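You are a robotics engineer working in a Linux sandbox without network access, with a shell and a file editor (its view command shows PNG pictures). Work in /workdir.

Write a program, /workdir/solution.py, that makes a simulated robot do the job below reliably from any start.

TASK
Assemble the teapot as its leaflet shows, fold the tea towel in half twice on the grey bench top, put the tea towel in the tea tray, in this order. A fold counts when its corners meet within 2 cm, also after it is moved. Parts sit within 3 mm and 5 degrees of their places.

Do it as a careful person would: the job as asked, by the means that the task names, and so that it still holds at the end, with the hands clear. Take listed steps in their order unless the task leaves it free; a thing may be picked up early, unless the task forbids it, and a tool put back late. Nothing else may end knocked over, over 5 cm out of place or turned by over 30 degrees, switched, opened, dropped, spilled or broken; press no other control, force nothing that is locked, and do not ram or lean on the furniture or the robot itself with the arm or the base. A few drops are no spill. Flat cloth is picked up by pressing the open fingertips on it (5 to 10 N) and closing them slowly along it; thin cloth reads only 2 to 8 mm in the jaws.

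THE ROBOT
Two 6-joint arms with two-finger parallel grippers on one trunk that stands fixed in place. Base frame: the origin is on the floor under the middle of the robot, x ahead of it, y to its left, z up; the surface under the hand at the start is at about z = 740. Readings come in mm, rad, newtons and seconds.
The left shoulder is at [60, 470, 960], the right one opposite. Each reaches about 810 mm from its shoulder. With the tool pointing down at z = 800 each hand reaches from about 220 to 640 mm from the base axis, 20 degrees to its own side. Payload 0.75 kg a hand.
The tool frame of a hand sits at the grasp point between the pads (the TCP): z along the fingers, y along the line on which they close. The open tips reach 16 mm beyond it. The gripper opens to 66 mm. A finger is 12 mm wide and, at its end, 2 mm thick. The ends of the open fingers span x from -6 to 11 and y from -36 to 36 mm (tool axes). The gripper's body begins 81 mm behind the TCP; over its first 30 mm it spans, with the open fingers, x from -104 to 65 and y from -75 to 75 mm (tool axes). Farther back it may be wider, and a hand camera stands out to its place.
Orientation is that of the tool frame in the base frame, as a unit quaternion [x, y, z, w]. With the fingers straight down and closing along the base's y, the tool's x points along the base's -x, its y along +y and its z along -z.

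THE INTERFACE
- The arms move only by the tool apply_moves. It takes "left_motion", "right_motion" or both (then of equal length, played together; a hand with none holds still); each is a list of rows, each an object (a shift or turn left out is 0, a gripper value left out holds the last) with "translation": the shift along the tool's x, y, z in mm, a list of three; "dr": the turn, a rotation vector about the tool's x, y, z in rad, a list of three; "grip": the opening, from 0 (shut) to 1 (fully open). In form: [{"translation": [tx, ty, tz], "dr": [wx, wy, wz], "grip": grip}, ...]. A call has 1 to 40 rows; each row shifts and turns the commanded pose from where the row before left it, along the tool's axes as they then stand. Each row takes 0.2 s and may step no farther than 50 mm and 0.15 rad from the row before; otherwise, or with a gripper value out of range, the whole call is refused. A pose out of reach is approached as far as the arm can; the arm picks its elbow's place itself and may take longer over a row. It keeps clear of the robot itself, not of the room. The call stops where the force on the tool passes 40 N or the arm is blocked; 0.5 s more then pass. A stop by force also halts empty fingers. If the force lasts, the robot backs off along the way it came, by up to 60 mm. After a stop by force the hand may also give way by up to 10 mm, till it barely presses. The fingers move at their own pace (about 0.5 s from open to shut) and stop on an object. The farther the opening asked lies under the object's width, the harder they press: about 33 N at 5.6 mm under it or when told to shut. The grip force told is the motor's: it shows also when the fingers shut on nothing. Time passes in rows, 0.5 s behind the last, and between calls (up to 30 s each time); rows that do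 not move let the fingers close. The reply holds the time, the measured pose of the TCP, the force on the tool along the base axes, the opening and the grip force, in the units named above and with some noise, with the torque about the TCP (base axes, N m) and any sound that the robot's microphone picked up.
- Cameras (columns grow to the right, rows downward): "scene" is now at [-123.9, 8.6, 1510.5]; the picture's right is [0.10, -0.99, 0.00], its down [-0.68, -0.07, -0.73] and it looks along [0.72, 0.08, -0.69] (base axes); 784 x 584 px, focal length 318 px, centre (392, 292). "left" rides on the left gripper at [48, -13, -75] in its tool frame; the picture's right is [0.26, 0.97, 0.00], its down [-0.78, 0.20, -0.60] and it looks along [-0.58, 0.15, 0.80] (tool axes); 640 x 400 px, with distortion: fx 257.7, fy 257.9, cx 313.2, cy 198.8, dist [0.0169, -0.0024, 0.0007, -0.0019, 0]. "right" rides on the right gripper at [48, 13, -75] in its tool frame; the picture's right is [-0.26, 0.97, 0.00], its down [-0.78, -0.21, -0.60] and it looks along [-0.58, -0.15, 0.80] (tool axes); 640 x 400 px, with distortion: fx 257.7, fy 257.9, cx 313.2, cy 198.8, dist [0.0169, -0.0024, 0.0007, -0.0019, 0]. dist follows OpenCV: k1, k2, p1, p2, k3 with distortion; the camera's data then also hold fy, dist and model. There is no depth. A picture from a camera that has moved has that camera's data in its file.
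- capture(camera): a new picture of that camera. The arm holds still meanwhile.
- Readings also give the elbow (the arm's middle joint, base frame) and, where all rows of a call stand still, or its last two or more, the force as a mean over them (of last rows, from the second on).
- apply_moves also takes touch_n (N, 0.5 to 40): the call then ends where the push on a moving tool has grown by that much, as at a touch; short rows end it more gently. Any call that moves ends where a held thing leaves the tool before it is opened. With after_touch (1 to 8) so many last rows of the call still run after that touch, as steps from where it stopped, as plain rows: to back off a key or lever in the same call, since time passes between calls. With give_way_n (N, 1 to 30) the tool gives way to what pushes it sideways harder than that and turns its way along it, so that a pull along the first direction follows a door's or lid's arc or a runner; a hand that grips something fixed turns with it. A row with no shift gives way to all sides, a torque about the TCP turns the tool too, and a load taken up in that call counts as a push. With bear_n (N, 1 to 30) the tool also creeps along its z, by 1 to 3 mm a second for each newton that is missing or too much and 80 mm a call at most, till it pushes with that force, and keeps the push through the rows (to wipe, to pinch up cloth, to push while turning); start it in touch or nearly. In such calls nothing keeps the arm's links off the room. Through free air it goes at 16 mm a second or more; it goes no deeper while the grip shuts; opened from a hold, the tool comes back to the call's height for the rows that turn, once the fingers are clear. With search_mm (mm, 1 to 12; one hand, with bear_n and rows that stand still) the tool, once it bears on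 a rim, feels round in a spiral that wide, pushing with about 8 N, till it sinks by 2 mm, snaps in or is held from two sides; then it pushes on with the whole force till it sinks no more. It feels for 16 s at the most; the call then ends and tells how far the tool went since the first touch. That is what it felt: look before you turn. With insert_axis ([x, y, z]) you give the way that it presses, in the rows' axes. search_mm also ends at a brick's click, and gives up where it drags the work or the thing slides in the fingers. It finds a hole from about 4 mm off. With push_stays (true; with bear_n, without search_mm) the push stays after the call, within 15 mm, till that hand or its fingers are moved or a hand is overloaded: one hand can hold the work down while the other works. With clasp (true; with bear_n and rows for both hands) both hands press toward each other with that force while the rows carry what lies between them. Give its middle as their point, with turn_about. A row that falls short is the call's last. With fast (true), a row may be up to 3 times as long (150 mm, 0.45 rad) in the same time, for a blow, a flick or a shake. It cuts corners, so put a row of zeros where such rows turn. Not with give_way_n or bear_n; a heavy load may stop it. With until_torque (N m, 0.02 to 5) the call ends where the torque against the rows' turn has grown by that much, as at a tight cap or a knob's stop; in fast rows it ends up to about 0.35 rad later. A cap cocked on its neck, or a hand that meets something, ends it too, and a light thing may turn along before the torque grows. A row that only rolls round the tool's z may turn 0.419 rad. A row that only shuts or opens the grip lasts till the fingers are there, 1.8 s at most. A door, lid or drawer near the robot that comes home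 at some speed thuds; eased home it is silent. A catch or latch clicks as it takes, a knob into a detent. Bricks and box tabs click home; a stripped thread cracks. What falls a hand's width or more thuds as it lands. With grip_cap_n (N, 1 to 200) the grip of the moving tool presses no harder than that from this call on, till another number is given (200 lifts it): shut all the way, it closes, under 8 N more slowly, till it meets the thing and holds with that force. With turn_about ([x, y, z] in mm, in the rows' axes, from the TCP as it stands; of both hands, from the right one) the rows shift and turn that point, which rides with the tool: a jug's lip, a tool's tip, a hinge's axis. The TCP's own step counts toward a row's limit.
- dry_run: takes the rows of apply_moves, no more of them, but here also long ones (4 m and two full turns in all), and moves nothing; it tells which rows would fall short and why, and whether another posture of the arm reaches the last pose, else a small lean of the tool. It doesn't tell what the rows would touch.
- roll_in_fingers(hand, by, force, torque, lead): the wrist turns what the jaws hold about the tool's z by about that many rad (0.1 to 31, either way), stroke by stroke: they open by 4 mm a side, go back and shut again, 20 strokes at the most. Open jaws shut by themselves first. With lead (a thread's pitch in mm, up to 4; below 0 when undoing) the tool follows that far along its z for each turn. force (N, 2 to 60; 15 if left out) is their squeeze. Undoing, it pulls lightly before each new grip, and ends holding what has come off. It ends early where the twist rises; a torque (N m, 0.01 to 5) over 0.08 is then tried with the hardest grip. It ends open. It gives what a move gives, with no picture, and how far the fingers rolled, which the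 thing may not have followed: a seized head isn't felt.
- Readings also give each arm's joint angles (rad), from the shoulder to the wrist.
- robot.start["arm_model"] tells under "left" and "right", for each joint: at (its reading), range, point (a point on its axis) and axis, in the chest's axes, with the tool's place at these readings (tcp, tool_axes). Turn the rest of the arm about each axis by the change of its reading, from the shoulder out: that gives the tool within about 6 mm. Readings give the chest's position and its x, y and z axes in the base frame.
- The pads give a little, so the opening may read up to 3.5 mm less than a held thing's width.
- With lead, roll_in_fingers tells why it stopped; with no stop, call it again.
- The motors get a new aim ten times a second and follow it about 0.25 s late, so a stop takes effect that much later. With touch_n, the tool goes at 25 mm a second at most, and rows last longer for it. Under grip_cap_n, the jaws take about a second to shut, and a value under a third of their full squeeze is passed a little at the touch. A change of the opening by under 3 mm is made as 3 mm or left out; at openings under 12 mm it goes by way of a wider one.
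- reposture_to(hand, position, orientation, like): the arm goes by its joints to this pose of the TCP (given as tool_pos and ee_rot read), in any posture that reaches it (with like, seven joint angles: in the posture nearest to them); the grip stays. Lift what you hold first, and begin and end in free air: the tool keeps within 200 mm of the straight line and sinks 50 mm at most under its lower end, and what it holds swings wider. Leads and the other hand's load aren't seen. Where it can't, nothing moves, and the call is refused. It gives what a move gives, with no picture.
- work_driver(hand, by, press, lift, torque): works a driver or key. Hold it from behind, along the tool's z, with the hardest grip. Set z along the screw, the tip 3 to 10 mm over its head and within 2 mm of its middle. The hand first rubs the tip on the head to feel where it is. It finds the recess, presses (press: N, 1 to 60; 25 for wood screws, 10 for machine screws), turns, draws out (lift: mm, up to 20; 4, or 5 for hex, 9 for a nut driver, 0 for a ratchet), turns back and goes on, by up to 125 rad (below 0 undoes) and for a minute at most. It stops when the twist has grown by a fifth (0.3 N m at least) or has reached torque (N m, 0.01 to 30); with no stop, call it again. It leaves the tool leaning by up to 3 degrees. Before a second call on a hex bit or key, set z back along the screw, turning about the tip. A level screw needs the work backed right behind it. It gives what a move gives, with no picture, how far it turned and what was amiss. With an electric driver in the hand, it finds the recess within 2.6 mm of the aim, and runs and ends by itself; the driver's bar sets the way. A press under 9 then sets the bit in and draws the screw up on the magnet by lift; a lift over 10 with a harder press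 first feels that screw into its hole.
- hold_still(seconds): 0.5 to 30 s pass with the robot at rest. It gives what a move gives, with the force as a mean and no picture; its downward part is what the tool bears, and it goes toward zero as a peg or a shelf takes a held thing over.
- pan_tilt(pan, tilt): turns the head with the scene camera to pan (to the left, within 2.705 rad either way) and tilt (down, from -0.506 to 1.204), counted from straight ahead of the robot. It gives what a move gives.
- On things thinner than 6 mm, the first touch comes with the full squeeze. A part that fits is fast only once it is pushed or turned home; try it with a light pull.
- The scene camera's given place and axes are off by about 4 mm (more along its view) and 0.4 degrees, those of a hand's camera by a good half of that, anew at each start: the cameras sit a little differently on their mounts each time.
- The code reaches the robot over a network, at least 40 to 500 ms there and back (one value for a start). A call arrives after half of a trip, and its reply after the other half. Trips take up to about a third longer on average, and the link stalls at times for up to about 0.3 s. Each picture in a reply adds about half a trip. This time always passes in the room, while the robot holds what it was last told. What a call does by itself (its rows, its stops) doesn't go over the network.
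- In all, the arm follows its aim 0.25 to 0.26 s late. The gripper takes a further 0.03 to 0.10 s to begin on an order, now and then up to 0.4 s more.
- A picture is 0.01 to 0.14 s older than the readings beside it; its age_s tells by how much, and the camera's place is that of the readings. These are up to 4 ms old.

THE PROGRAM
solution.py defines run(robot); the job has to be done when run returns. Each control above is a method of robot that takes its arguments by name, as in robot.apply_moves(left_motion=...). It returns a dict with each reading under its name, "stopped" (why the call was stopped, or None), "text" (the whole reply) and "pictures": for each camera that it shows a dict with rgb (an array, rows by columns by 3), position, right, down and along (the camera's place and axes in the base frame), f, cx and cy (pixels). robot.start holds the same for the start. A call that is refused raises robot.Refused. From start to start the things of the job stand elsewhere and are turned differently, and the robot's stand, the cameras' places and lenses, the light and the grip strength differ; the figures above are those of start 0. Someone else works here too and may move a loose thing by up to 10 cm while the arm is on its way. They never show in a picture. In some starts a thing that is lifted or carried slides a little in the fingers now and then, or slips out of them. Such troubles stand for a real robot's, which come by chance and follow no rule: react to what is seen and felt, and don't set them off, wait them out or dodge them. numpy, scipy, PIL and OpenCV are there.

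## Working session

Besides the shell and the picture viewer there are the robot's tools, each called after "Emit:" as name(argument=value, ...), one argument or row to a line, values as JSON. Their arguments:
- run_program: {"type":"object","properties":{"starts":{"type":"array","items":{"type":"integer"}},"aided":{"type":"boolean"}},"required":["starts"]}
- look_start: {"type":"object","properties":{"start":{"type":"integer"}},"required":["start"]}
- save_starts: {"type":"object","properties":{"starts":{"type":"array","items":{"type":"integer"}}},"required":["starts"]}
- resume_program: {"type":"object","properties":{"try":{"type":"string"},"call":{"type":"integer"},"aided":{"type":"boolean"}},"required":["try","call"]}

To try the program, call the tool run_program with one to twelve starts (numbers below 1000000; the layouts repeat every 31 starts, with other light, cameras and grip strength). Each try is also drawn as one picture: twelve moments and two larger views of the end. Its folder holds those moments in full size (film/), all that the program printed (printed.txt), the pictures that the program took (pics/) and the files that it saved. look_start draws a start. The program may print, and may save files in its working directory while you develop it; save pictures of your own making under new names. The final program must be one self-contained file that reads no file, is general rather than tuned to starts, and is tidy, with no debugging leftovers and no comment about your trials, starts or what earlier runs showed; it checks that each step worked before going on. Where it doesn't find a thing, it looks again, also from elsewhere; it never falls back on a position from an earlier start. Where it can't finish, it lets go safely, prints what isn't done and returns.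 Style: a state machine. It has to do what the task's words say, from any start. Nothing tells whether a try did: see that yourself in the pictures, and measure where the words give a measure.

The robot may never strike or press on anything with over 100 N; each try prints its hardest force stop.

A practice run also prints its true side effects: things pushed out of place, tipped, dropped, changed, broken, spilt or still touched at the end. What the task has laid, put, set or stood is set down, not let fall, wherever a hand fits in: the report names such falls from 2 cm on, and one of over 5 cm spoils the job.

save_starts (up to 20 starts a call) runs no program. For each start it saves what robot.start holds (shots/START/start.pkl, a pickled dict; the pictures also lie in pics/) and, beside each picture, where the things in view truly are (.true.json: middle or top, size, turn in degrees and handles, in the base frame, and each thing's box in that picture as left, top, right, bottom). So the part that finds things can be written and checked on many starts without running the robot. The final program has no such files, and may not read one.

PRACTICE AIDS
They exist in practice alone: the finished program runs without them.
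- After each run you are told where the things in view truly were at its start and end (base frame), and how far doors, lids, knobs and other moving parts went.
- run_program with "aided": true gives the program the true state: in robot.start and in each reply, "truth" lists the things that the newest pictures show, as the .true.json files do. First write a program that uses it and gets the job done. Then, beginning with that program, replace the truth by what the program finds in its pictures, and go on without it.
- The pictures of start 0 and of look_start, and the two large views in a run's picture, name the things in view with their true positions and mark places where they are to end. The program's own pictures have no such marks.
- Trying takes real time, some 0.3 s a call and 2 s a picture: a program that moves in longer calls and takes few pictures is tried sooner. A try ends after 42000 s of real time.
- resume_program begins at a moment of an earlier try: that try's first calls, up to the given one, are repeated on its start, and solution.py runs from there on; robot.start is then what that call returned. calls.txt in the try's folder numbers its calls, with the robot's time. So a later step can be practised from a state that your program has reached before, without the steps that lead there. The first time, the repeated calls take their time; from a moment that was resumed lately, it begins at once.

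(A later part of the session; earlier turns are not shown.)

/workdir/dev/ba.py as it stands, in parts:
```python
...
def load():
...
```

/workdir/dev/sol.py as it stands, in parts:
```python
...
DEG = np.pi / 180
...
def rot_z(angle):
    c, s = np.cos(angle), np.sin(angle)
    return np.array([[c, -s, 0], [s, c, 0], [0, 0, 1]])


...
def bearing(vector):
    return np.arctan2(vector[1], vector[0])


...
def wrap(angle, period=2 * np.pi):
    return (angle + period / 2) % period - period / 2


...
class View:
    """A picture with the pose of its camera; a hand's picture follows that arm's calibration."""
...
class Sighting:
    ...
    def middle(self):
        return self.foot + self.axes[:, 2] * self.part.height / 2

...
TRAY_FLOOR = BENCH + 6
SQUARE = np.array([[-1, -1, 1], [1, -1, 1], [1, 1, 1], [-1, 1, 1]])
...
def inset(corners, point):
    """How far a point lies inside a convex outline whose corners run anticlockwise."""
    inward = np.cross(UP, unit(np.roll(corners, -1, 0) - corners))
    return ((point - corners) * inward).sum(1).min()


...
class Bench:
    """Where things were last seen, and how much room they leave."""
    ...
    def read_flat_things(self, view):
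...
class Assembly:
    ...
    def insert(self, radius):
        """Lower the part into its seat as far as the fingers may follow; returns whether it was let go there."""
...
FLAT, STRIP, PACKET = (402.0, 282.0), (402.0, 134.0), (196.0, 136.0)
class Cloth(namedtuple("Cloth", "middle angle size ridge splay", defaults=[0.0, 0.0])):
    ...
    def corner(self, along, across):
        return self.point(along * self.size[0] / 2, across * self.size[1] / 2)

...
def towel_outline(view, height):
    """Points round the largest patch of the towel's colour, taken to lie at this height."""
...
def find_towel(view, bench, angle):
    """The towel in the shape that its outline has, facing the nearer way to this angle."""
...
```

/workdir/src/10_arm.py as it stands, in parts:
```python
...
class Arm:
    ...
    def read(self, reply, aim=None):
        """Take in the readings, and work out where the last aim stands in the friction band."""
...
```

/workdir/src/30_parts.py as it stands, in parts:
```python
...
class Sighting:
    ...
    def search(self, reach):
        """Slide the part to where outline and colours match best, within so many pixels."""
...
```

```bash
cd /workdir && cat src/85_folding.py | sed -n 75,340p; ls runs/106_start1052/pics/*.png | tail -22 | xargs -n1 basename | tr '\n' ' '
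```

```text
            worker.together({arm: raised(pose, 30) for arm, pose in grasps.items()}, step=10)
            dbg_snap(worker, "left right", "pinched")  #DBG
            self.check_even(cloth)
        except StepFailed:
            if all(arm.opening < self.GAP / 2 for arm in grasps):
                self.press(grasps)
                worker.grip(worker.arms, *np.arange(6, self.GAP + 4, 3.2))
                dbg_snap(worker, "left right", "spread")  #DBG
            raise

    def run(self, cloth):
        worker, arms = self.worker, self.worker.arms
        worker.grip(arms, self.GAP, grip_cap_n=200)
        middles = [self.middle_of_end(arm, cloth) for arm in arms]
        cloth = Cloth(np.mean(middles, axis=0), bearing(middles[1] - middles[0]), FLAT)
        grasps = {arm: self.grasp(arm, cloth) for arm in arms}
        strip = self.place(cloth, grasps)
        above, *landing, beyond, clear = in_step(self.laying(cloth, grasps, strip))
        self.take(cloth, grasps)
        worker.together({arm: raised(grasps[arm], self.LIFT) for arm in arms}, step=12)
        dbg_snap(worker, "left right", "hanging")  #DBG
        self.check_hold(arms)
        worker.together(above, step=15)
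        worker.together(*landing, step=12)
        dbg_snap(worker, "left right", "laid")  #DBG
        worker.stroke({arm: 10 * strip.across for arm in arms}, [10, 18, 26])
        worker.together(beyond, clear, step=8)
        return strip


class SecondFold(Handwork):
    """The left hand lifts the near end of the crease, the right one takes both layers under it by their faces,
    and together they draw the strip closer and lay this end on the far one."""

    GAP = 44
    BITE = np.array([41, 39])   # how far in from the corners the right jaws should close, along and across the strip
    SPAN = 78                   # the distance between the hands
    # The hands' way over, as holding() takes it: they turn back, look at the far end, and come down on it.
    WAY = (224, 210, -15), (159, 172, -2), (110, 118, -5), (64, 80, -10), (27, 48, -22), (7, 30, -35)
    # The ways of the right fingertips for scooping() and smooth(): along, across and up from the corners.
    SCOOP = (-22, -8, 48), (-36, 40, 45), (-33, 40, 13), (-27, 40, 3.5), (-8, 45, 3), (3, 45, 3), (13, 37, 3)
    STROKE = (-45, 24, 50), (-45, 24, 12), (8, 4, 9), (8, 4, 50)

    def __init__(self, worker):
        super().__init__(worker)
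        self.places = None      # where the strip should lie to be taken, and where the folded packet will lie
        self.bite = self.BITE   # as it was seen

    def lifting(self, strip):
        """The left hand's poses: across the crease, with the end lifted like a tent, and let down again."""
        spot = strip.corner(-1, 1) + 17 * strip.along - 4 * strip.across + UP
        choices = ([pressing(spot, tool_axes(strip.angle, max(lean + 15, 10) * DEG)),
                    tips_at(spot - 38 * strip.across + 72 * UP, tool_axes(strip.angle, lean * DEG, slant * DEG)),
                    tips_at(spot - 10 * strip.across + 33 * UP, tool_axes(strip.angle, lean * DEG, (slant - 10) * DEG))]
                   for lean, slant in ((-15, 30), (-10, 31), (-5, 33), (0, 36), (5, 40)))
        return self.easiest(self.worker.left, choices)

    def scooping(self, strip):
        """The right hand's poses: over the corners, then with its lower finger sliding under the lifted end."""
        def poses(lean):
            axes = tool_axes(strip.angle + np.pi / 2, lean * DEG, 40 * DEG)
            spot = strip.corner(-1, -1) - self.GAP / 2 * axes[:, 1]
            return [tips_at(spot + rot_z(strip.angle) @ point, axes) for point in self.SCOOP]

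        return self.easiest(self.worker.right, map(poses, (20, 25, 30)))

    def holding(self, packet, behind, height, slant):
        """Both hands' poses with the held corners so far behind and above those that they are to meet."""
        left, right = self.worker.arms
        spot = packet.corner(1, -1) + rot_z(packet.angle) @ [17 - self.bite[0] - behind, self.bite[1] + 5, height]
        lefts = ([tips_at(spot + self.SPAN * packet.across + 8 * UP, tool_axes(packet.angle, lean * DEG, tilt * DEG))]
                 for tilt in (48, 41) for lean in range(-5, 31, 5))
        # The more the right hand leans, the lower the corners hang from it.
        rights = ([tips_at(spot + more / 2 * UP, tool_axes(packet.angle + np.pi / 2, (20 + more) * DEG, slant * DEG))]
                  for more in (0, 5, 10, 15))
        return {left: self.easiest(left, lefts)[0], right: self.easiest(right, rights)[0]}

    def room_at(self, places):
        """The least room that the cloth and the hands have while the fold is made there."""
        (left, right), (strip, packet) = self.worker.arms, places
        obstacles, footprints = self.bench.obstacles(), self.bench.footprints()
        way = [self.holding(packet, *point) for point in self.WAY]
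        lefts = [*self.lifting(strip.shifted((0, -12))), *(poses[left] for poses in way), withdrawn(way[-1][left], 40)]
        way.append(self.holding(packet, -35, 30, -35))
        rights = self.scooping(strip.shifted((0, 15))) + [poses[right] for poses in way]
        return min(leeway(left, lefts, self.GAP, obstacles) - 8, leeway(right, rights, self.GAP, obstacles),
                   *(cloth.clearance(footprints) + 8 for cloth in places))

    def possible_places(self):
        """Places for the strip and the packet that touch nothing, the handiest first."""
        footprints, pairs = self.bench.footprints(), []
        for angle, x, y, near in product(range(-55, 11, 5), (370, 390, 410), range(-100, 121, 10), (350, 330)):
            packet = Cloth(at_height((x, y), BENCH + CLOTH), angle * DEG, PACKET)
            strip = packet._replace(size=STRIP)
            strip = strip.shifted(strip.along * (near - strip.corner(-1, -1)[0]) / strip.along[0])
            free = min(strip.clearance(footprints), packet.clearance(footprints), 30)
            if free > 5:
                pairs.append((abs(angle + 33) / 5 + abs(y) / 20 + abs(x - 400) / 20 - near / 5 - free, strip, packet))
        return [pair[1:] for pair in sorted(pairs, key=lambda pair: pair[0])]

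    def place(self):
        """Where the strip should lie. A place once chosen is kept for as long as it leaves room."""
        if self.places is None or self.room_at(self.places) < 7:
            gap, self.places = first_ample(self.possible_places(), self.room_at, 13)
            strip, packet = self.places; footprints = self.bench.footprints(); dbg("fold place", gap, strip.middle, packet.middle, strip.angle / DEG, strip.clearance(footprints), packet.clearance(footprints))  #DBG
            if gap < 4:
                raise StepFailed("there is no room for the second fold")
        return self.places[0]

    def take(self, strip):
        worker, (left, right) = self.worker, self.worker.arms
        if min(arm.inverse(pose)[2] for arm, poses in ((left, self.lifting(strip)), (right, self.scooping(strip)))
               for pose in poses) < 20 * DEG:
            raise StepFailed("the end of the tea towel is out of reach")
        worker.grip(worker.arms, self.GAP, grip_cap_n=200)
        view = self.look_at(left, raised(self.lifting(strip)[0], 70), [strip.corner(-1, 1)])
        strip = find_corner(view, strip, -1, 1, height=7)
        grasp, tent, lowered = self.lifting(strip)
        worker.move(left, raised(grasp, 35), step=15)
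        self.pinch({left: grasp})
        worker.move(left, raised(grasp, 8), tent, step=8)
        for aside in (0, 4, 8):
            worker.settle(left, raised(tent, aside / 2), tolerance=3, step=8)
            self.check_hold([left])
            way = self.scooping(strip.shifted(aside * strip.across))
            worker.travel(right, way[0])
            dbg_snap(worker, "right", "tent")  #DBG
            view = worker.hand_view(right)
            worker.move(right, *way[1:], step=5)
            self.bite = self.BITE
            with suppress(StepFailed):
                corner = find_corner(view, strip, -1, -1, height=4, least=0.5).corner(-1, -1)
                seen = ((tips_of(right.pose) - corner) @ rot_z(strip.angle))[:2]
                self.bite = self.BITE + (seen - self.BITE) * (0.3, 0.6)     # A view at so flat an angle is uncertain.
                dbg("bite", seen)  #DBG
            dbg_snap(worker, "right", "under")  #DBG
            worker.move(left, lowered, step=8)
            self.shut([right], 8, drift=0.5)
            dbg_snap(worker, "left right", "scooped")  #DBG
            if right.opening > TWO_LAYERS:
                return
            worker.stroke({right: -self.GAP / 2 * right.pose[1][:, 1]}, [15, 30, self.GAP])
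            worker.move(right, way[2], way[1], step=8)
        raise StepFailed("the right hand does not get both layers")

    def aim_at_far_end(self, packet):
        """The packet in line with the far corner, as the right hand's camera shows it on the way over."""
        origin = packet.corner(1, -1) - 254 * packet.along
        for behind, height, aside in ((159, 172, 0), (125, 135, 15), (125, 135, 35)):
            guess = packet.shifted(-aside * packet.across)
            self.worker.together(self.holding(guess, behind, height, -2), step=10)
            dbg_snap(self.worker, "right", "near")  #DBG
            with suppress(StepFailed):
                view = self.worker.hand_view(self.worker.right)
                corner = find_corner(view, guess, 1, -1, 45, least=0.7).corner(1, -1)
                packet = packet._replace(angle=bearing(corner - origin))
                dbg("more", length(corner - origin) - 250)  #DBG
                return packet.shifted(corner - packet.corner(1, -1))
        return packet

    def align(self, packet):
        """Look at the far end from close by, and correct the hands if it has shifted or they have strayed."""
        worker, right = self.worker, self.worker.right
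        with suppress(StepFailed):
            seen = find_corner(worker.hand_view(right), packet, 1, -1, 12, least=0.65)
            packet = packet.shifted((seen.middle - packet.middle) @ packet.along * packet.along)
        poses = self.holding(packet, *self.WAY[-1])
        for _ in range(3):
            dbg("align", (right.pose[0] - poses[right][0]) @ rot_z(packet.angle))  #DBG
            if length(right.pose[0] - poses[right][0]) > 6:
                worker.together(poses, step=5)
        return packet

    def lay(self):
        worker, (left, right), packet = self.worker, self.worker.arms, self.places[1]
        lifted = {arm: raised(arm.pose, 25) for arm in worker.arms}
        worker.together(lifted, self.holding(packet, *self.WAY[0]), step=13)
        dbg_snap(worker, "scene left right", "top")  #DBG
        self.check_hold(worker.arms)
        packet = self.aim_at_far_end(packet)
        worker.together(*(self.holding(packet, *point) for point in self.WAY[2:]), step=9)
        packet = self.align(packet)
        dbg_snap(worker, "left right", "down")  #DBG
        worker.stroke({left: 10 * left.pose[1][:, 1] + 6 * UP}, [7, 13, 19, 25])
        worker.move(left, withdrawn(left.pose, 40), step=6)
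        dbg_snap(worker, "left right", "low")  #DBG
        worker.grip([right], 8)
        worker.move(right, self.holding(packet, -8, 23, -35)[right], step=4, opening=25)
        dbg_snap(worker, "right", "open")  #DBG
        worker.move(right, self.holding(packet, -35, 23, -33)[right], step=6)
        dbg_snap(worker, "right", "free")  #DBG
        worker.together({left: raised(left.pose, 50), right: (right.pose[0] + [-25, -45, 40], right.pose[1])})
        self.smooth(packet)
        return packet

    def smooth(self, packet):
        """Pass the fingertips just over the corners, which lays down one that has stayed standing."""
        arm, axes = self.worker.right, tool_axes(packet.angle + np.pi / 2, 20 * DEG, -15 * DEG)
        poses = [pressing(packet.corner(1, -1) + rot_z(packet.angle) @ point, axes) for point in self.STROKE]
        dbg("smooth", leeway(arm, poses, 0, self.bench.obstacles()))  #DBG
        if leeway(arm, poses, 0, self.bench.obstacles()) > 6:
            self.worker.grip([arm], 0)
            self.worker.move(arm, *poses, step=7)
            dbg_snap(self.worker, "right", "smoothed")  #DBG


class Tow(Handwork):
    """The right hand pinches the packet's closed corner, where all layers join, and draws it over the tray's rim."""

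    GAP = 36    # Only the corner's tip is taken: a deeper bite would draw the top layer along.
    DIAGONAL = np.arctan2(PACKET[1], -PACKET[0])
    # The hand's way, which swings the trailing packet round: along and across the tray, height and heading.
    WAY = ((64, -35, 30, 85), (70, 90, 30, 92), (40, 122, 30, 105),
           (-15, 117, 28, 127), (-54, 92, 22, 144), (-79, 65, 8, 153))

    @property
    def berth(self):
        """The packet as it lies in the tray, with the closed corner at the far right."""
        tray = self.bench.tray
        return Cloth(at_height(tray.mean(0), TRAY_FLOOR + CLOTH), bearing(tray[0] - tray[1]), PACKET)

    def is_home(self, packet):
        dbg("home", [inset(self.bench.tray, packet.corner(*corner)) for corner in SQUARE[:, :2]])  #DBG
        return min(inset(self.bench.tray, packet.corner(*corner)) for corner in SQUARE[:, :2]) > 4

    def holding(self, point, heading):
        """The hand's pose with its jaws at a point and closing along the heading."""
        arm, obstacles = self.worker.right, self.bench.obstacles()
        poses = (pressing(point, tool_axes(heading + np.pi / 2, lean * DEG, -5 * DEG)) for lean in (0, 10, -10, 20, 30))
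        return first_ample(poses, lambda pose: leeway(arm, [raised(pose, 45)], self.GAP, obstacles), 20)

    def place(self):
        """Where the packet should lie beside the tray, with the closed corner pointing at it."""
        berth, footprints = self.berth, self.bench.footprints()
        packet = Cloth(at_height(berth.middle, BENCH + CLOTH), berth.angle + 80 * DEG - self.DIAGONAL, PACKET)
        places = (packet.shifted(berth.point(along, -aside) - packet.corner(-1, 1))
                  for aside in (140, 160, 190) for along in range(50, -80, -10))
        return first_ample(places, lambda place: place.clearance(footprints), 15)[1]

    def run(self, packet):
        worker, arm, berth = self.worker, self.worker.right, self.berth
        heading = packet.angle + self.DIAGONAL
        worker.grip([arm], self.GAP, grip_cap_n=200)
        gap, above = self.holding(packet.corner(-1, 1) + 70 * UP, heading)
        if gap < 4:
            raise StepFailed("the right hand cannot take the folded tea towel")
        packet = find_corner(self.look_at(arm, above, [packet.corner(-1, 1)]), packet, -1, 1, height=8)
        spot = packet.corner(-1, 1) - (self.GAP / 2 - 5) * direction(heading) + UP
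        grasp = self.holding(spot, heading)[1]
        worker.move(arm, raised(grasp, 40), step=15)
        self.pinch({arm: grasp}, drift=0.6)
        dbg_snap(worker, "right", "pinched")  #DBG
        worker.shift(arm, 34 * UP, step=10)
        dbg_snap(worker, "right", "lifted")  #DBG
        poses = [self.holding(berth.point(*point), berth.angle + turn * DEG)[1] for *point, turn in self.WAY]
        worker.move(arm, *poses[:2], step=10)
        dbg_snap(worker, "scene right", "towing")  #DBG
        self.check_hold([arm])
        worker.move(arm, *poses[2:], step=10)
        dbg_snap(worker, "right", "towed")  #DBG
        worker.stroke({arm: -10 * arm.pose[1][:, 1]}, arm.opening + np.array([7, 14, 21]))
        worker.shift(arm, 60 * UP, step=8)
        dbg_snap(worker, "right", "loose")  #DBG
        return berth
378_left.png 386_left.png 389_scene.png 391_left.png 394_left.png 395_right.png 397_right.png 408_left.png 409_right.png 417_scene.png 432_scene.png 434_left.png 436_left.png 455_right.png 462_right.png 464_right.png 476_scene.png 489_scene.png 491_right.png 493_right.png 510_scene.png 512_scene.png 
```

```bash
cd /workdir && cat src/80_cloth.py
```

```text
# ---------------------------------------------------------------- seeing the towel

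FLAT, STRIP, PACKET = (402.0, 282.0), (402.0, 134.0), (196.0, 136.0)


class Cloth(namedtuple("Cloth", "middle angle size ridge splay", defaults=[0.0, 0.0])):
    """The towel as a rectangle. ridge: how much of its length is rucked up; splay: how far its layers fan out.

    Seen along its angle, the first crease is its left side and the second its near end.
    """

    @property
    def along(self):
        return direction(self.angle)

    @property
    def across(self):
        return direction(self.angle + np.pi / 2)

    def point(self, along, across, height=0.0):
        return self.middle + along * self.along + across * self.across + height * UP

    def corner(self, along, across):
        return self.point(along * self.size[0] / 2, across * self.size[1] / 2)

    def shifted(self, by):
        return self._replace(middle=self.middle + at_height(by, 0))

    def is_near(self, other, distance, angle):
        return (length(self.middle - other.middle) < distance and abs(wrap(self.angle - other.angle)) < angle
                and self.ridge < 6)

    def clearance(self, points):
        """The distance to the nearest of the points; below zero where one lies under the cloth."""
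        beyond = abs((points - self.middle) @ rot_z(self.angle))[:, :2] - np.array(self.size) / 2
        return (length(np.maximum(beyond, 0)) + np.minimum(beyond.max(1), 0)).min()


def redness(view, points):
    """How much the towel's red shows at a grid of points, from -1 to 1, and 0 where they are hidden."""
    shade = view.colour_at(points) @ [0, 1, -1]
    return (np.clip(shade / 0.25 - 1, -1, 1) * view.shows(points)).astype(np.float32)


def towel_outline(view, height):
    """Points round the largest patch of the towel's colour, taken to lie at this height."""
    grid = np.mgrid[200:900:2, -680:680:2, height:height + 0.5][..., 0].transpose(1, 2, 0)
    red = cv2.morphologyEx((redness(view, grid) > 0.2).astype(np.uint8), cv2.MORPH_OPEN, np.ones((3, 3)))
    outlines = cv2.findContours(cv2.morphologyEx(red, cv2.MORPH_CLOSE, np.ones((27, 27))), cv2.RETR_EXTERNAL,
                                cv2.CHAIN_APPROX_NONE)[0]
    if not outlines:
        raise StepFailed("the tea towel is not to be seen")
    columns, rows = max(outlines, key=cv2.contourArea)[:, 0].T
    return grid[rows, columns]


def find_towel(view, bench, angle):
    """The towel in the shape that its outline has, facing the nearer way to this angle."""
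    floor = TRAY_FLOOR if inset(bench.tray, towel_outline(view, BENCH + 4).mean(0)) > 25 else BENCH
    points = towel_outline(view, floor + 4)[:, :2].astype(np.float32)
    middle, sides, turn = cv2.minAreaRect(points)
    turn = (turn + 90 * (sides[0] < sides[1])) * DEG
    filled = cv2.contourArea(points) / (np.prod(sides) + 1)
    dbg("SEE", np.array(middle), turn / DEG, np.array(sides), filled)  #DBG
    for size in (FLAT, STRIP, PACKET):
        cloth = Cloth(at_height(middle, floor + CLOTH), angle + wrap(turn - angle, np.pi), size)
        excess = np.sort(sides)[::-1] - size
        if size == FLAT and points[:, 0].min() < SIGHT_LINE[0, 0]:
            hidden = np.clip(6 - excess[1], 0, 60)
            cloth, excess = cloth.shifted(-hidden / 2 * cloth.across), excess + [0, hidden]
        if size == STRIP:
            cloth = cloth._replace(ridge=np.clip(3 - excess[0], 0, 60))
        if filled > 0.7 and excess.min() + cloth.ridge > -25 and excess.max() < 60:
            return cloth._replace(splay=min(sides) - FLAT[1] / 2)
    raise StepFailed("the tea towel does not lie smooth")


def find_corner(view, cloth, along, across, reach=30, height=1.0, least=0.55):
    """The cloth moved so that this corner of it lies where the picture shows it."""
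    deep, wide, margin = 20, 45, 12
    wedge = np.pad(np.ones((deep, wide), np.float32), (margin, 0), constant_values=-1)
    steps = np.mgrid[-reach - margin:reach + deep, -reach - margin:reach + wide].transpose(1, 2, 0) + 0.5
    inward = np.array([-along * cloth.along, -across * cloth.across])
    red = redness(view, cloth.corner(along, across) + height * UP + steps @ inward)
    _, merit, _, spot = cv2.minMaxLoc(cv2.matchTemplate(red, wedge, cv2.TM_CCORR) / wedge.size)
    best = cloth.shifted((np.array(spot[::-1]) - reach) @ inward)
    dbg_corner(merit, best, cloth, along, across)  #DBG
    if merit < least:
        raise StepFailed("a corner of the tea towel is not where it was")
    return best


def find_middle(view, cloth, along, reach=30):
    """A point midway between the long edges, going by those of them that show at this end."""
    steps, shifts = np.mgrid[0:110:2, -reach - 2:reach + 3].transpose(1, 2, 0), []
    for across in (1, -1):
        inward = np.array([-along * cloth.along, -across * cloth.across])
        red = redness(view, cloth.corner(along, across) + UP + steps @ inward)
        rise = np.mean(np.maximum(red[:, 4:], 0) * np.maximum(-red[:, :-4], 0), axis=0)
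        if rise.max() > 0.05:
            shifts.append((np.convolve(rise, np.ones(5), "same").argmax() - reach) * inward[1])
    if not shifts:
        raise StepFailed("the edges of the tea towel are not where they should be")
    return cloth.middle + np.mean(shifts, axis=0)
```

```bash
cd /workdir && python - <<'E'
import cv2,numpy as np
d='runs/106_start1052/pics/'
def crop(n):
    im=cv2.imread(d+n+'.png');f=im.astype(int);m=((f[...,2]>f[...,1]*1.9)&(f[...,2]>80)&(f[...,1]-f[...,0]<25)).astype('u1')
    c=max(cv2.findContours(cv2.morphologyEx(m,cv2.MORPH_CLOSE,np.ones((15,15))),0,1)[0],key=cv2.contourArea);x,y,w,h=cv2.boundingRect(c);k=min(560/w,340/h)
    return cv2.warpAffine(im,np.array([[k,0,320-k*(x+w/2)],[0,k,200-k*(y+h/2)]]),(640,400),flags=cv2.INTER_CUBIC)
ims=[crop('432_scene')]+[cv2.imread(d+n+'_right.png')[::-1,::-1] for n in ('455','462','464')]+[crop('476_scene'),crop('489_scene'),cv2.imread(d+'491_right.png')[::-1,::-1],crop('510_scene')]
ims.append(ims[0]*0)
cv2.imwrite('/tmp/m.png',np.vstack([np.hstack(ims[i:i+3]) for i in (0,3,6)]))
E
```

```text
(no output)
```

View /tmp/m.png

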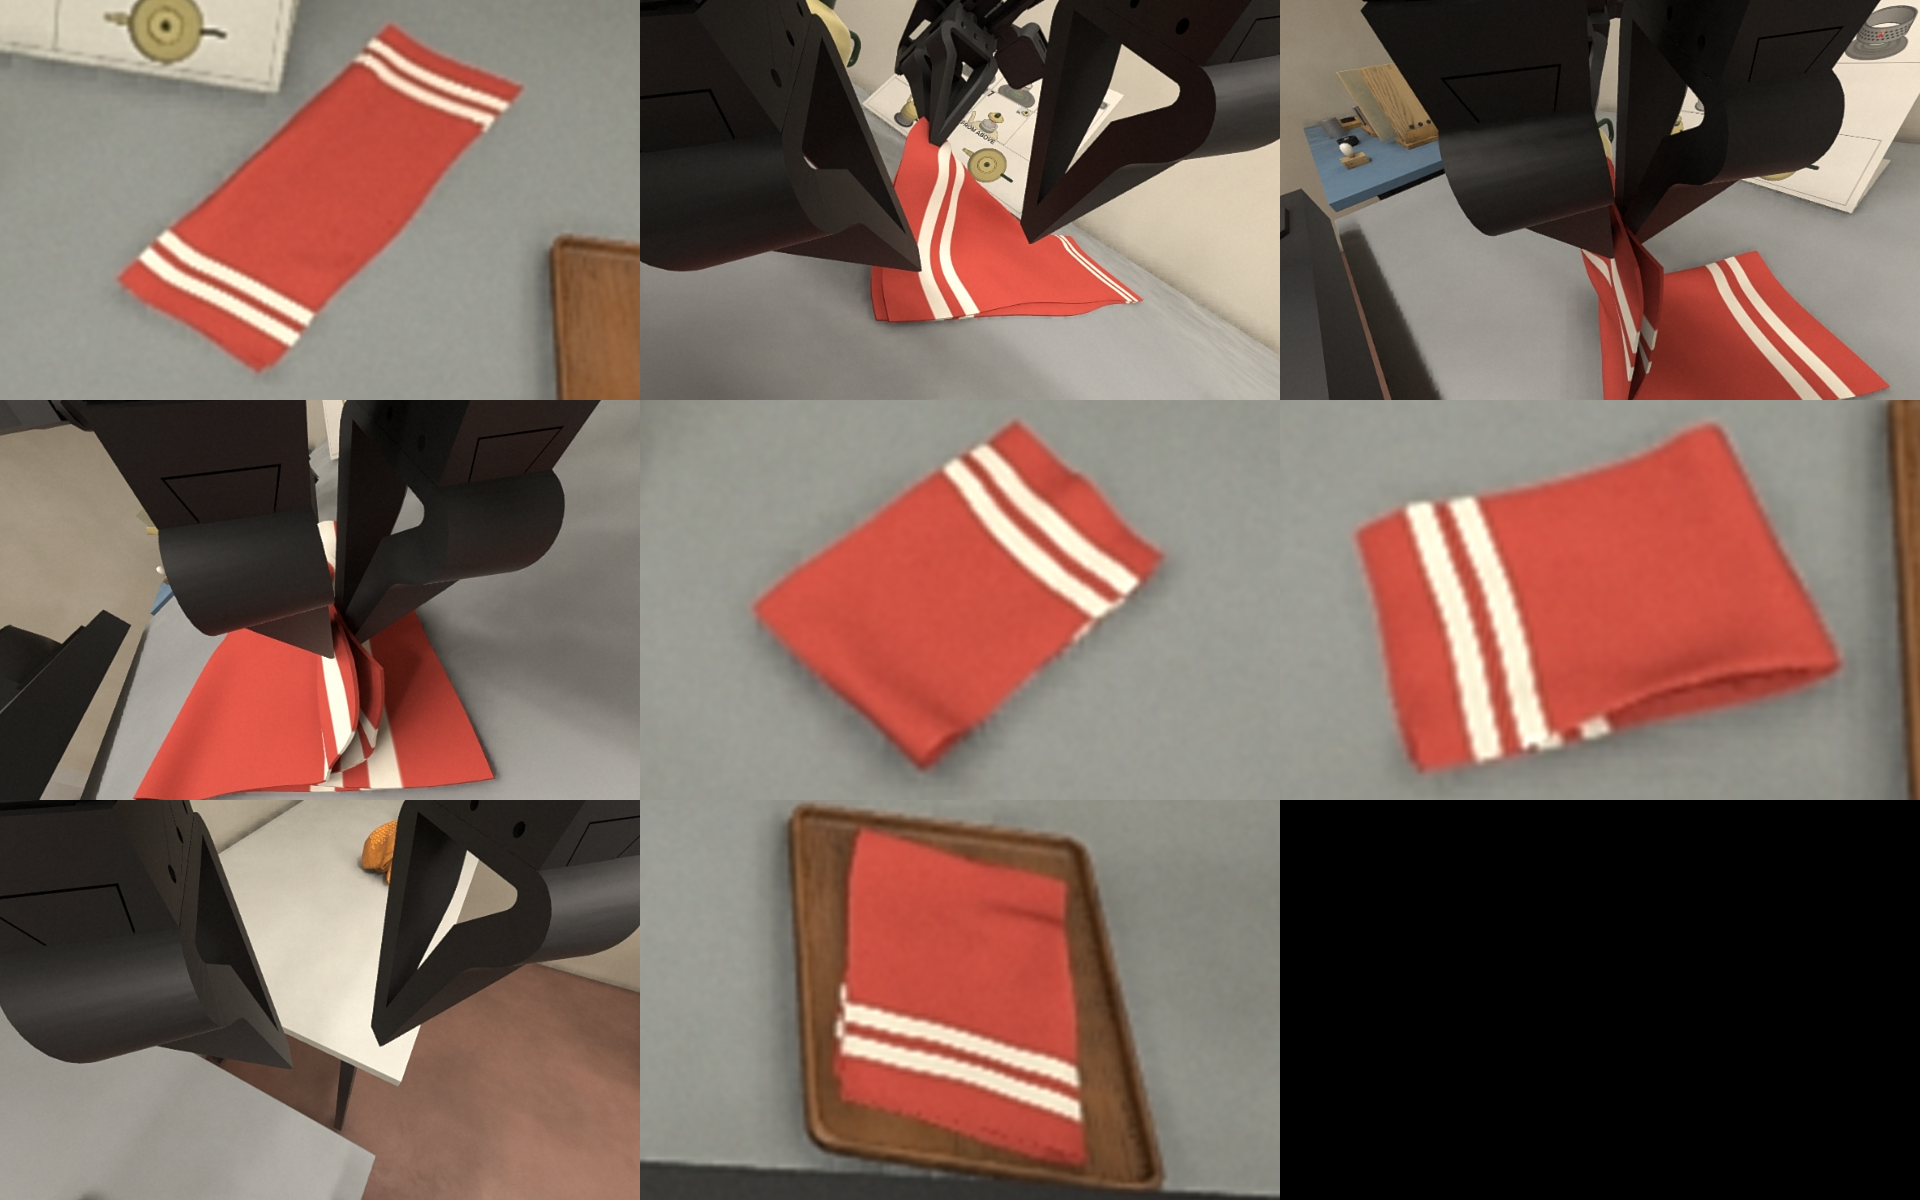

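```bash
cd /workdir && cat > dev/gap_t.py <<'E'
import glob,re,sys,numpy as np
np.set_printoptions(precision=1,suppress=True,linewidth=200)
R=[]
for f in sorted(glob.glob('/workdir/runs/*/log.txt')):
    run=f.split('/')[3]
    if int(run[:3])<int(sys.argv[1]): continue
    ls=open(f).read().splitlines()
    k=next((i for i,l in enumerate(ls) if 'STATE fold_again' in l),None)
    if k is None: continue
    out=[]
    for i in range(k,len(ls)):
        m=re.search(r'\] see TRUE (\[\[.*?\]\])',ls[i])
        if m:
            c=np.array(eval(m[1]),float);s=next((x for x in ls[i:i+5] if ' SEE ' in x),None)
            if not s: continue
            g=re.search(r'SEE \[([^\]]*)\] (-?[\d.]+)',s);mid=np.array(g[1].split(),float);a=np.radians(float(g[2]));u=np.array([np.cos(a),np.sin(a)])
            u*=np.sign((c[:,:2].mean(0)-mid)@u);w=np.array([-u[1],u[0]])
            d=(c[[0,2,3],:2]-c[1,:2])@np.array([u,w]).T
            out.append([*d.ravel(),max(np.linalg.norm(a-b) for a in c for b in c)])
    if len(out)>=3: R.append((run,np.array([out[0],out[1],out[-1]])))
A=np.array([r[1] for r in R]);ok=A[:,:,6].max(1)<30
print(len(R),ok.sum(),'cols: c0-c1 along across, c2-c1, c3-c1, max');print(A[ok].mean(0));print(A[ok].std(0));print(np.sort(A[:,2,6]))
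for r,a in R:
    if a[2,6]>12: print(r,a[0],a[2])
E
python dev/gap_t.py 76; grep -n capture runs/106_start1052/calls.txt | tail -10
```

```text
76 76 cols: c0-c1 along across, c2-c1, c3-c1, max
[[ 6.  -1.1  1.5 -4.2  3.4 -3.9  9.6]
 [ 6.  -1.   1.1 -3.4  3.3 -3.7  9.7]
 [ 5.2  0.5 -0.2  1.2  3.  -0.9  9.2]]
[[1.4 1.2 4.6 3.9 4.6 3.9 2.9]
 [1.4 1.1 4.6 4.1 4.8 3.9 2.7]
 [1.3 1.  4.2 3.9 4.3 4.  3.2]]
[ 4.6  5.1  5.2  5.5  5.5  5.7  5.8  5.9  6.2  6.2  6.2  6.2  6.3  6.4  6.4  6.4  6.4  6.5  6.5  6.5  6.6  6.8  7.1  7.1  7.1  7.3  7.3  7.5  7.5  7.5  7.5  7.6  7.8  7.9  7.9  8.1  8.1  8.3  8.6
  8.7  8.8  8.8  9.2  9.4  9.4  9.5  9.5  9.5  9.5 10.  10.  10.4 10.5 10.6 10.6 10.7 10.8 11.4 11.5 12.  12.2 12.5 12.6 12.6 13.  13.2 13.4 13.4 13.6 13.7 13.9 14.7 15.4 17.3 17.4 18.6]
076_start221 [ 8.9  0.5 14.3  1.2 14.6  2.6 14.9] [ 6.8  1.9 14.6  4.  14.9  2.  15.4]
076_start238 [  7.7  -1.2  -3.7  -9.3  -2.7 -11.   14.3] [ 5.6  1.7 -3.1 -4.4 -2.2 -8.7 13.2]
076_start276 [  6.3  -2.4  -6.1  -9.7  -4.  -10.4  14.6] [ 5.   0.  -7.  -2.  -4.  -4.  12.2]
077_start280 [ 6.2 -1.5 -6.2 -3.5 -4.8 -3.6 12.9] [ 6.   0.7 -7.3  2.2 -5.2  1.4 13.9]
077_start285 [  7.   -0.8  -8.5 -11.8  -7.1 -12.   19.1] [ 7.9  1.5 -8.9 -1.6 -5.5 -7.4 17.4]
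078_start300 [  5.5  -1.4   0.3 -10.3   4.1  -6.9  11. ] [ 5.3  0.7 -6.1 -3.6  3.4 -2.9 12.6]
078_start301 [ 7.7 -1.1 -3.7 -3.3 -2.3 -3.4 12. ] [ 7.2  0.8 -4.2  4.8 -3.   0.5 12.5]
079_start306 [ 5.4 -4.5 10.4 -4.1 12.6 -3.5 13.2] [ 3.9 -1.2  7.2  3.6 13.2  3.3 13.6]
079_start309 [ 6.4  0.2 -5.6 -7.3 -3.5 -8.2 14.5] [ 7.   2.  -9.  -4.  -2.  -7.  17.3]
079_start311 [ 9.  -1.8  1.7  2.6  3.   1.1  9.4] [ 9.2 -0.9  0.9  9.2  4.2  6.6 13.4]
085_start1001 [ 4.3 -1.4 -2.1 -7.8  0.1 -7.1  9.2] [ 4.   0.6 -8.5 -4.3 -0.1 -6.1 13.7]
095_start1018 [ 5.6 -1.6  9.  -3.9 11.2 -3.3 12. ] [ 5.1  0.7  3.1  0.8 12.  -0.8 12.6]
095_start335 [  7.2   0.3 -12.3  -5.2 -10.1  -4.8  20.5] [  6.6   2.2 -11.7   3.5  -8.5   0.3  18.6]
096_start335 [ 6.4 -0.2  2.6  3.2  4.   3.   6.7] [ 6.   0.6 -0.1 11.4  4.2  7.4 13. ]
105_start1027 [ 5.5 -1.5  9.5  5.5 10.5  3.8 11.7] [ 4.1  0.   5.3 11.6  8.   9.2 13.4]
105_start1042 [ 6.3 -0.9  7.9  3.3 11.5  5.3 12.8] [ 5.4  0.4  7.3 10.2 10.8  9.7 14.7]
107_start1055 [ 6.4 -0.1 -1.  -2.   0.8  0.6  7.9] [ 5.1 -0.  -2.7  8.6  0.8  6.3 12. ]
390:390 785.5 s capture
408:408 822.4 s capture
415:415 844.0 s capture
417:417 850.9 s capture
428:428 879.9 s capture
441:441 920.2 s capture
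443:443 922.5 s capture
445:445 927.2 s capture
462:462 967.0 s capture
464:464 969.1 s capture
```

```bash
cd /workdir && python build.py lib && cat dev/tray_t.py; for v in 080 097 098 106; do grep -A1 "WAY = ((64" dev/src_$v/85_folding.py | tr '\n' ' '; echo; done; sed -n 1,172p src/82_handwork.py
```

```text
import sys,re,pickle,numpy as np
np.set_printoptions(precision=1,suppress=True,linewidth=200)
A=[]
for d in sys.argv[1:]:
    f=open(d+'/views.pkl','rb')
    while True:
        try: r=pickle.load(f)
        except EOFError: break
    t=r['truth']['tray'];c=np.array(t.get('top',t.get('centre')));a=np.radians(t['yaw']+90);R=np.array([[np.cos(a),-np.sin(a)],[np.sin(a),np.cos(a)]])
    L=open(d+'/log.txt').read().split('\n');i=[k for k,l in enumerate(L) if 'STATE put_in_tray' in l]
    if not i: continue
    row=[]
    for tag in('lifted','towing','towed','loose'):
        l=[l for l in L[i[-1]:] if re.match(r'\[\d+ \d+\] '+tag+' TRUE',l)][0]
        k=(np.array(eval(re.search(r'TRUE (\[\[.*?\]\])',l)[1])).mean(0)-c)[:2]@R;p=(np.array(eval(re.findall(r'array\((\[.*?\])\)',l)[-1]))-c)[:2]@R
        row+=[*p,*k,np.degrees(np.arctan2(*(p-k)[::-1]))]
    A.append(row);print(d[5:],np.array(row).round().astype(int),'slid' if any('STATE slide' in l for l in L[i[-1]:]) else '',[l[12:] for l in L[i[-1]:] if 'home' in l][0].replace('np.float64','')[:0],[round(float(x)) for x in re.findall(r'\((\S+?)\)',[l for l in L[i[-1]:] if 'home' in l][0])])
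A=np.array(A);print(A.mean(0),A.std(0),sep='\n');print(t)


    WAY = ((64, -35, 30, 85), (70, 90, 30, 92), (40, 122, 30, 105),            (-15, 117, 28, 127), (-54, 92, 22, 144), (-79, 65, 8, 153)) 
    WAY = ((64, -35, 30, 85), (70, 90, 30, 92), (40, 122, 30, 105),            (-15, 117, 28, 127), (-54, 92, 22, 144), (-79, 65, 8, 153)) 
# ---------------------------------------------------------------- handling the towel

TWO_LAYERS = 2.0    # Jaws shut on two layers of the towel read more than this.


def holds_cloth(arm):
    return 0.8 < arm.opening < 16


def pressing(point, axes):
    """The pose with the fingertips' lower corners at a point."""
    return tips_at(point + 6 * abs(axes[2, 0]) * UP, axes)


def leeway(arm, poses, opening, obstacles):
    """The least room round the hand in these poses; below zero if one is out of reach."""
    if not all(map(arm.reaches, poses)):
        return -100.0
    return min(room(arm, pose, opening, obstacles) for pose in poses)


def first_ample(options, measure, ample):
    """The first option that measures this much, or else the best of them."""
    best = -np.inf, None
    for option in options:
        value = measure(option)
        if value > best[0]:
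            best = value, option
        if value >= ample:
            break
    return best


def glide(cloth, goal, footprints):
    """The places that the cloth passes on its way to the goal, bowed so as to keep clear of things."""
    shift, turn = goal.middle - cloth.middle, wrap(goal.angle - cloth.angle)
    shares = np.linspace(0, 1, int(max(length(shift) / 25, abs(turn) / 0.15)) + 2)

    def way(bow):
        return [Cloth(cloth.middle + shift * t + bow * 4 * t * (1 - t), cloth.angle + turn * t, cloth.size)
                for t in shares]

    return way(max(np.mgrid[-100:101:20, -100:101:20, 0:1].reshape(3, -1).T, key=lambda bow: sum(
        min(place.clearance(footprints), 20) for place in way(bow)) - length(bow) / 10))


class Handwork:
    """Pressing, sliding and pinching cloth."""

    GAP, SPREAD = 48, 56    # the jaws' opening before a pinch, and while sliding

    def __init__(self, worker):
        self.worker, self.bench = worker, worker.bench

    def easiest(self, arm, choices):
        """The first of these sets of poses that leaves the elbow well bent and the hand free, or else the best."""
        obstacles = self.bench.obstacles()
        return first_ample(choices, lambda poses: min(
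            min(arm.inverse(pose)[2] / DEG - 38, room(arm, pose, self.GAP, obstacles) - 16) for pose in poses), 0)[1]

    def look_at(self, arm, pose, points):
        """A picture from near this pose, taken where the fingers do not hide the points."""
        view, obstacles = self.worker.hand_view(arm), self.bench.obstacles()
        points = np.concatenate([point + SQUARE * [size, size, 0] for point in points for size in (10, 30)])
        ahead = unit(at_height(-pose[1][:, 0], 0))

        def shown(pose):
            share = view.shows(view.tool[0] + (points - pose[0]) @ pose[1] @ view.tool[1].T).mean()
            return share + min(leeway(arm, [pose], arm.opening, obstacles) / 15 - 1, 0)

        poses = ((pose[0] + far * ahead + high * UP, pose[1]) for high in (0, 40) for far in (0, 25, 50, 75, -25))
        self.worker.travel(arm, first_ample(poses, shown, 1)[1])
        return self.worker.hand_view(arm)

    def press(self, poses):
        self.worker.together({arm: raised(pose, 15) for arm, pose in poses.items()}, step=12)
        self.worker.together({arm: raised(pose, 1.5) for arm, pose in poses.items()}, step=3)
        self.worker.press(list(poses), 7)
        dbg("pressed", [(a.pose[0] - p[0], a.force) for a, p in poses.items()])  #DBG

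    def shut(self, arms, steps, drift=0.0):
        """Close the jaws slowly on the cloth. drift: how much of their travel the hand follows sideways."""
        gap = max(arm.opening for arm in arms)
        shifts = {arm: drift * gap * arm.pose[1][:, 1] for arm in arms}
        with suppress(StepFailed):      # Cloth that buckles between the jaws stops the call as a lost thing would.
            self.worker.stroke(shifts, np.linspace(gap, 0, steps + 1)[1:])
        self.worker.grip(arms, 0, grip_cap_n=200)
        dbg("shut", [a.opening for a in arms], dbg_true("towel"))  #DBG

    @staticmethod
    def check_hold(arms):
        if not all(map(holds_cloth, arms)):
            raise StepFailed("the tea towel is not in the fingers")

    def pinch(self, poses, drift=0.0):
        self.press(poses)
        self.shut(list(poses), int(max(arm.opening for arm in poses) / 3.2), drift)
        self.check_hold(poses)

    def let_go(self):
        """Lower any cloth that the hands hold as far as there is room, open them and lift them clear."""
        worker, obstacles = self.worker, self.bench.obstacles()
        arms = [arm for arm in worker.arms if not arm.parked]
        if any(map(holds_cloth, arms)):
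            drops = np.arange(0, min(tips_of(arm.pose)[2] for arm in arms) - BENCH - 20, 10)
            drop = max(takewhile(lambda drop: all(leeway(arm, [raised(arm.pose, -drop)], self.GAP, obstacles) > 12
                                                  for arm in arms), drops), default=0)
            worker.together({arm: raised(arm.pose, -drop) for arm in arms}, step=12)
        shut = [arm for arm in arms if arm.opening < 20]
        if shut:
            worker.grip(shut, 20, 32, 44)
        if arms:
            worker.together({arm: raised(arm.pose, 60) for arm in arms}, step=12)

    def strokes_of(self, arm, places, spots):
        """The ways in which a hand can press on a spot of the cloth and go along with it, longest first."""
        obstacles, halfway = self.bench.obstacles(), places[len(places) // 2]

        def poses(spot, turn):
            lean = 0
            for place in places:
                heading = bearing(halfway.point(*spot) - arm.shoulder) + turn * DEG + place.angle - halfway.angle
                for lean in range(lean, 46, 5):
                    pose = pressing(place.point(*spot), tool_axes(heading, lean * DEG))
                    if arm.reaches(raised(pose, 50)) and leeway(arm, [pose], self.SPREAD, obstacles) > 15:
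                        yield pose
                        break
                else:
                    return

        turns = sorted(range(-105, 106, 15), key=abs)
        return sorted((list(poses(spot, turn)) for spot in spots for turn in turns), key=len, reverse=True)

    def strokes(self, cloth, goal):
        """Each hand's poses for sliding the cloth. One hand pulls it; the strip takes both, which keep it taut."""
        left, right = self.worker.arms
        places = glide(cloth, goal, self.bench.footprints())

        def apart(pair):
            return room(left, pair[0], self.SPREAD, hand_points(pair[1], self.SPREAD)) > 15

        if cloth.size == STRIP:
            spreads = np.linspace(0, 3 + cloth.ridge / 2, len(places))
            near, far = ([place.shifted(sign * spread * place.along) for place, spread in zip(places, spreads)]
                         for sign in (-1, 1))
            pairs = product(self.strokes_of(left, near, [(-150, 0), (-120, 0)])[:20],
                            self.strokes_of(right, far, [(110, 0), (110, -32), (85, -32), (60, -32)])[:12])
            both = first_ample((list(takewhile(apart, zip(*pair))) for pair in pairs), len, len(places))[1]
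            strokes = dict(zip((left, right), zip(*both)))
        else:
            lead = np.sign((goal.middle - cloth.middle) @ cloth.along)
            spots = [(spot * lead, 0) for spot in ((130, 90, 50) if cloth.size == FLAT else (0, 30, -30))]
            options = [(arm, self.strokes_of(arm, places, spots)[0]) for arm in (right, left)]
            strokes = dict([max(options, key=lambda option: len(option[1]))])
        dbg("slide", [(a.side, len(p)) for a, p in strokes.items()], len(places), goal.middle, goal.angle / DEG, min([p.clearance(self.bench.footprints()) for p in places[1:]]))  #DBG
        if not strokes or min(map(len, strokes.values())) < 2:
            raise StepFailed("no hand can slide the tea towel")
        return strokes, places[min(map(len, strokes.values())) - 1]

    def slide(self, cloth, goal):
        """Push the cloth toward the goal under the fingertips, as far as one stroke goes; returns where that is."""
        worker = self.worker
        strokes, reached = self.strokes(cloth, goal)
        worker.grip(list(strokes), self.SPREAD)
        for arm, poses in strokes.items():
            worker.travel(arm, raised(poses[0], 45))
        self.press({arm: poses[0] for arm, poses in strokes.items()})
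        worker.together(*in_step({arm: [raised(pose, arm.pose[0][2] - poses[0][0][2] - 2) for pose in poses[1:]]
                                  for arm, poses in strokes.items()}), step=10)
        dbg("slid", [(a.force, a.pose[0] - p[-1][0]) for a, p in strokes.items()])  #DBG
        worker.together({arm: raised(arm.pose, 50) for arm in strokes}, step=12)
        return reached
```

```bash
cd /workdir && cat > dev/land_t.py <<'E'
import sys,json,glob;sys.path.insert(0,'/workdir/dev')
from sol import *
def pic(f):
    d=json.load(open(f[:-4]+'.json'));d['rgb']=cv2.imread(f)[...,::-1];return d
A=[]
for run in sys.argv[1:]:
    F=sorted(glob.glob(run+'/pics/*_scene.png'));b=Bench();b.read_flat_things(View(pic(F[1])))
    v=View(pic(F[-1]))
    try: t=find_towel(v,b,bearing(b.tray[0]-b.tray[1]))
    except StepFailed: continue
    if t.size!=PACKET or t.middle[2]<TRAY_FLOOR: continue
    a=bearing(b.tray[1]-b.tray[0]);R=rot_z(a);o=(towel_outline(v,TRAY_FLOOR+6)-b.tray.mean(0))@R
    row=[*((t.middle-b.tray.mean(0))@R)[:2],wrap(t.angle-a,np.pi)/DEG,132+o[:,0].min(),132-o[:,0].max(),101+o[:,1].min(),101-o[:,1].max(),min(inset(b.tray,t.corner(*c)) for c in SQUARE[:,:2])]
    A.append(row);print(run[5:],np.round(row).astype(int))
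print('x y turn | near far right left | min');print(np.mean(A,0),np.std(A,0))
E
python dev/land_t.py runs/098_* runs/099_* runs/105_* runs/106_* runs/107_*
```

```text
098_start1024 [11  0 -6 28 10 19 18 16]
098_start1027 [-10   2   0   2  24  29  20  24]
098_start1029 [ 2  1 -1 24 23 30 25 30]
098_start1031 [ 5  2 -1 28 19 29 24 28]
098_start1032 [ 6  1 -2 23 15 24 23 26]
098_start1033 [  5   2 -10  12   1  17  12  15]
099_start1036 [-1 -2 -2 18 23 24 30 28]
099_start1037 [  7 -14   2  29  23  10  39  15]
099_start1038 [12  2 -9 29  9 19 12 13]
099_start1039 [-1 -3 -7  6  6 15 20 18]
099_start1040 [ 9  3 -1 30 16 30 24 24]
099_start1043 [14 -1 -9 29  3 16 19 11]
099_start1044 [ 1 -1  1 27 28 26 26 30]
099_start1045 [ 3  1 -1 28 23 26 23 29]
099_start1046 [  6 -14   2  30  19  14  37  16]
099_start1047 [ 6  0 -2 26 15 25 25 25]
105_start1001 [  0 -19   4  25  25   6  39   7]
105_start1007 [ 14  -1 -13  30   0   9  11   7]
105_start1008 [ 17   2 -12  27  -6  11  10   5]
105_start1012 [ 19  -2 -10  34  -2  12  17   5]
105_start1015 [ 8 -3 -8 25 10 16 20 17]
105_start1027 [  3  -1 -11   3  -1  13   9  14]
105_start1041 [ 12   4 -10  26   3  18  11  12]
105_start1042 [15 -6 -6 26  0 15 21 12]
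105_start1044 [ 18   3 -13  32  -1  17  12   4]
105_start302 [ 13   1 -13  25   0  12   9   8]
105_start308 [14 -2 -8 29  4 15 22 12]
106_start1048 [10 -2 -6 29 13 19 21 17]
106_start1049 [ 14  -3 -10  31   7  12  14  10]
106_start1050 [13  0 -7 30  6 18 16 13]
106_start1051 [10 -6  2 33 16 22 31 22]
106_start1052 [-5 -2 -7 -3  7 20 19 20]
106_start1054 [20 -3 -8 34 -3 12 21  5]
106_start1055 [ 17   5 -13  33   0  17   8   5]
106_start1056 [ 14   7 -10  30   6  23   7  10]
106_start1057 [ 17   0 -11  32  -2  14  11   6]
106_start1058 [ 14   2 -12  25  -3  12   7   8]
106_start1059 [17  0 -8 31 -1 16 18  9]
107_start1052 [ 15  -1 -10  28   0  13  17   9]
107_start1053 [ 10 -12  -3  28   9  14  34  16]
107_start1055 [ 9  2 -5 30 14 23 16 19]
x y turn | near far right left | min
[ 9.3 -1.4 -6.2 25.4  8.7 17.8 19.5 15.1] [6.8 5.2 4.8 8.7 9.5 6.  8.4 7.8]
```

```bash
cd /workdir && cat dev/ends.py | head -30; python dev/ends.py /tmp/m.png 106_start1049 106_start1054 106_start1055 106_start1057 106_start1058 106_start1059 105_start1008 105_start1027 106_start1051
```

```text
import sys,glob,json,cv2,numpy as np
# ends.py out run... : the last scene pictures of each run, cropped round the towel
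rows=[]
for d in sys.argv[2:]:
    fs=sorted(glob.glob(f'runs/{d}/pics/*_scene.png'))[-5:-1];r=[]
    for f in fs:
        im=cv2.imread(f);b,g,rr=im.astype(int).transpose(2,0,1)
        m=((rr>1.9*g)&(rr>110)).astype(np.uint8);m[:150]=0;m[420:]=0
        n,l,st,c=cv2.connectedComponentsWithStats(cv2.morphologyEx(m,cv2.MORPH_CLOSE,np.ones((15,15))));k=1+st[1:,4].argmax();x,y=c[k]
        t=cv2.resize(cv2.getRectSubPix(im,(120,110),(x,y)),(360,330),interpolation=cv2.INTER_LANCZOS4)
        cv2.putText(t,d[-4:]+' '+f[-13:-4],(5,15),0,0.5,(0,255,255),1);r.append(t)
    rows.append(np.hstack(r))
cv2.imwrite(sys.argv[1],np.vstack(rows))
```

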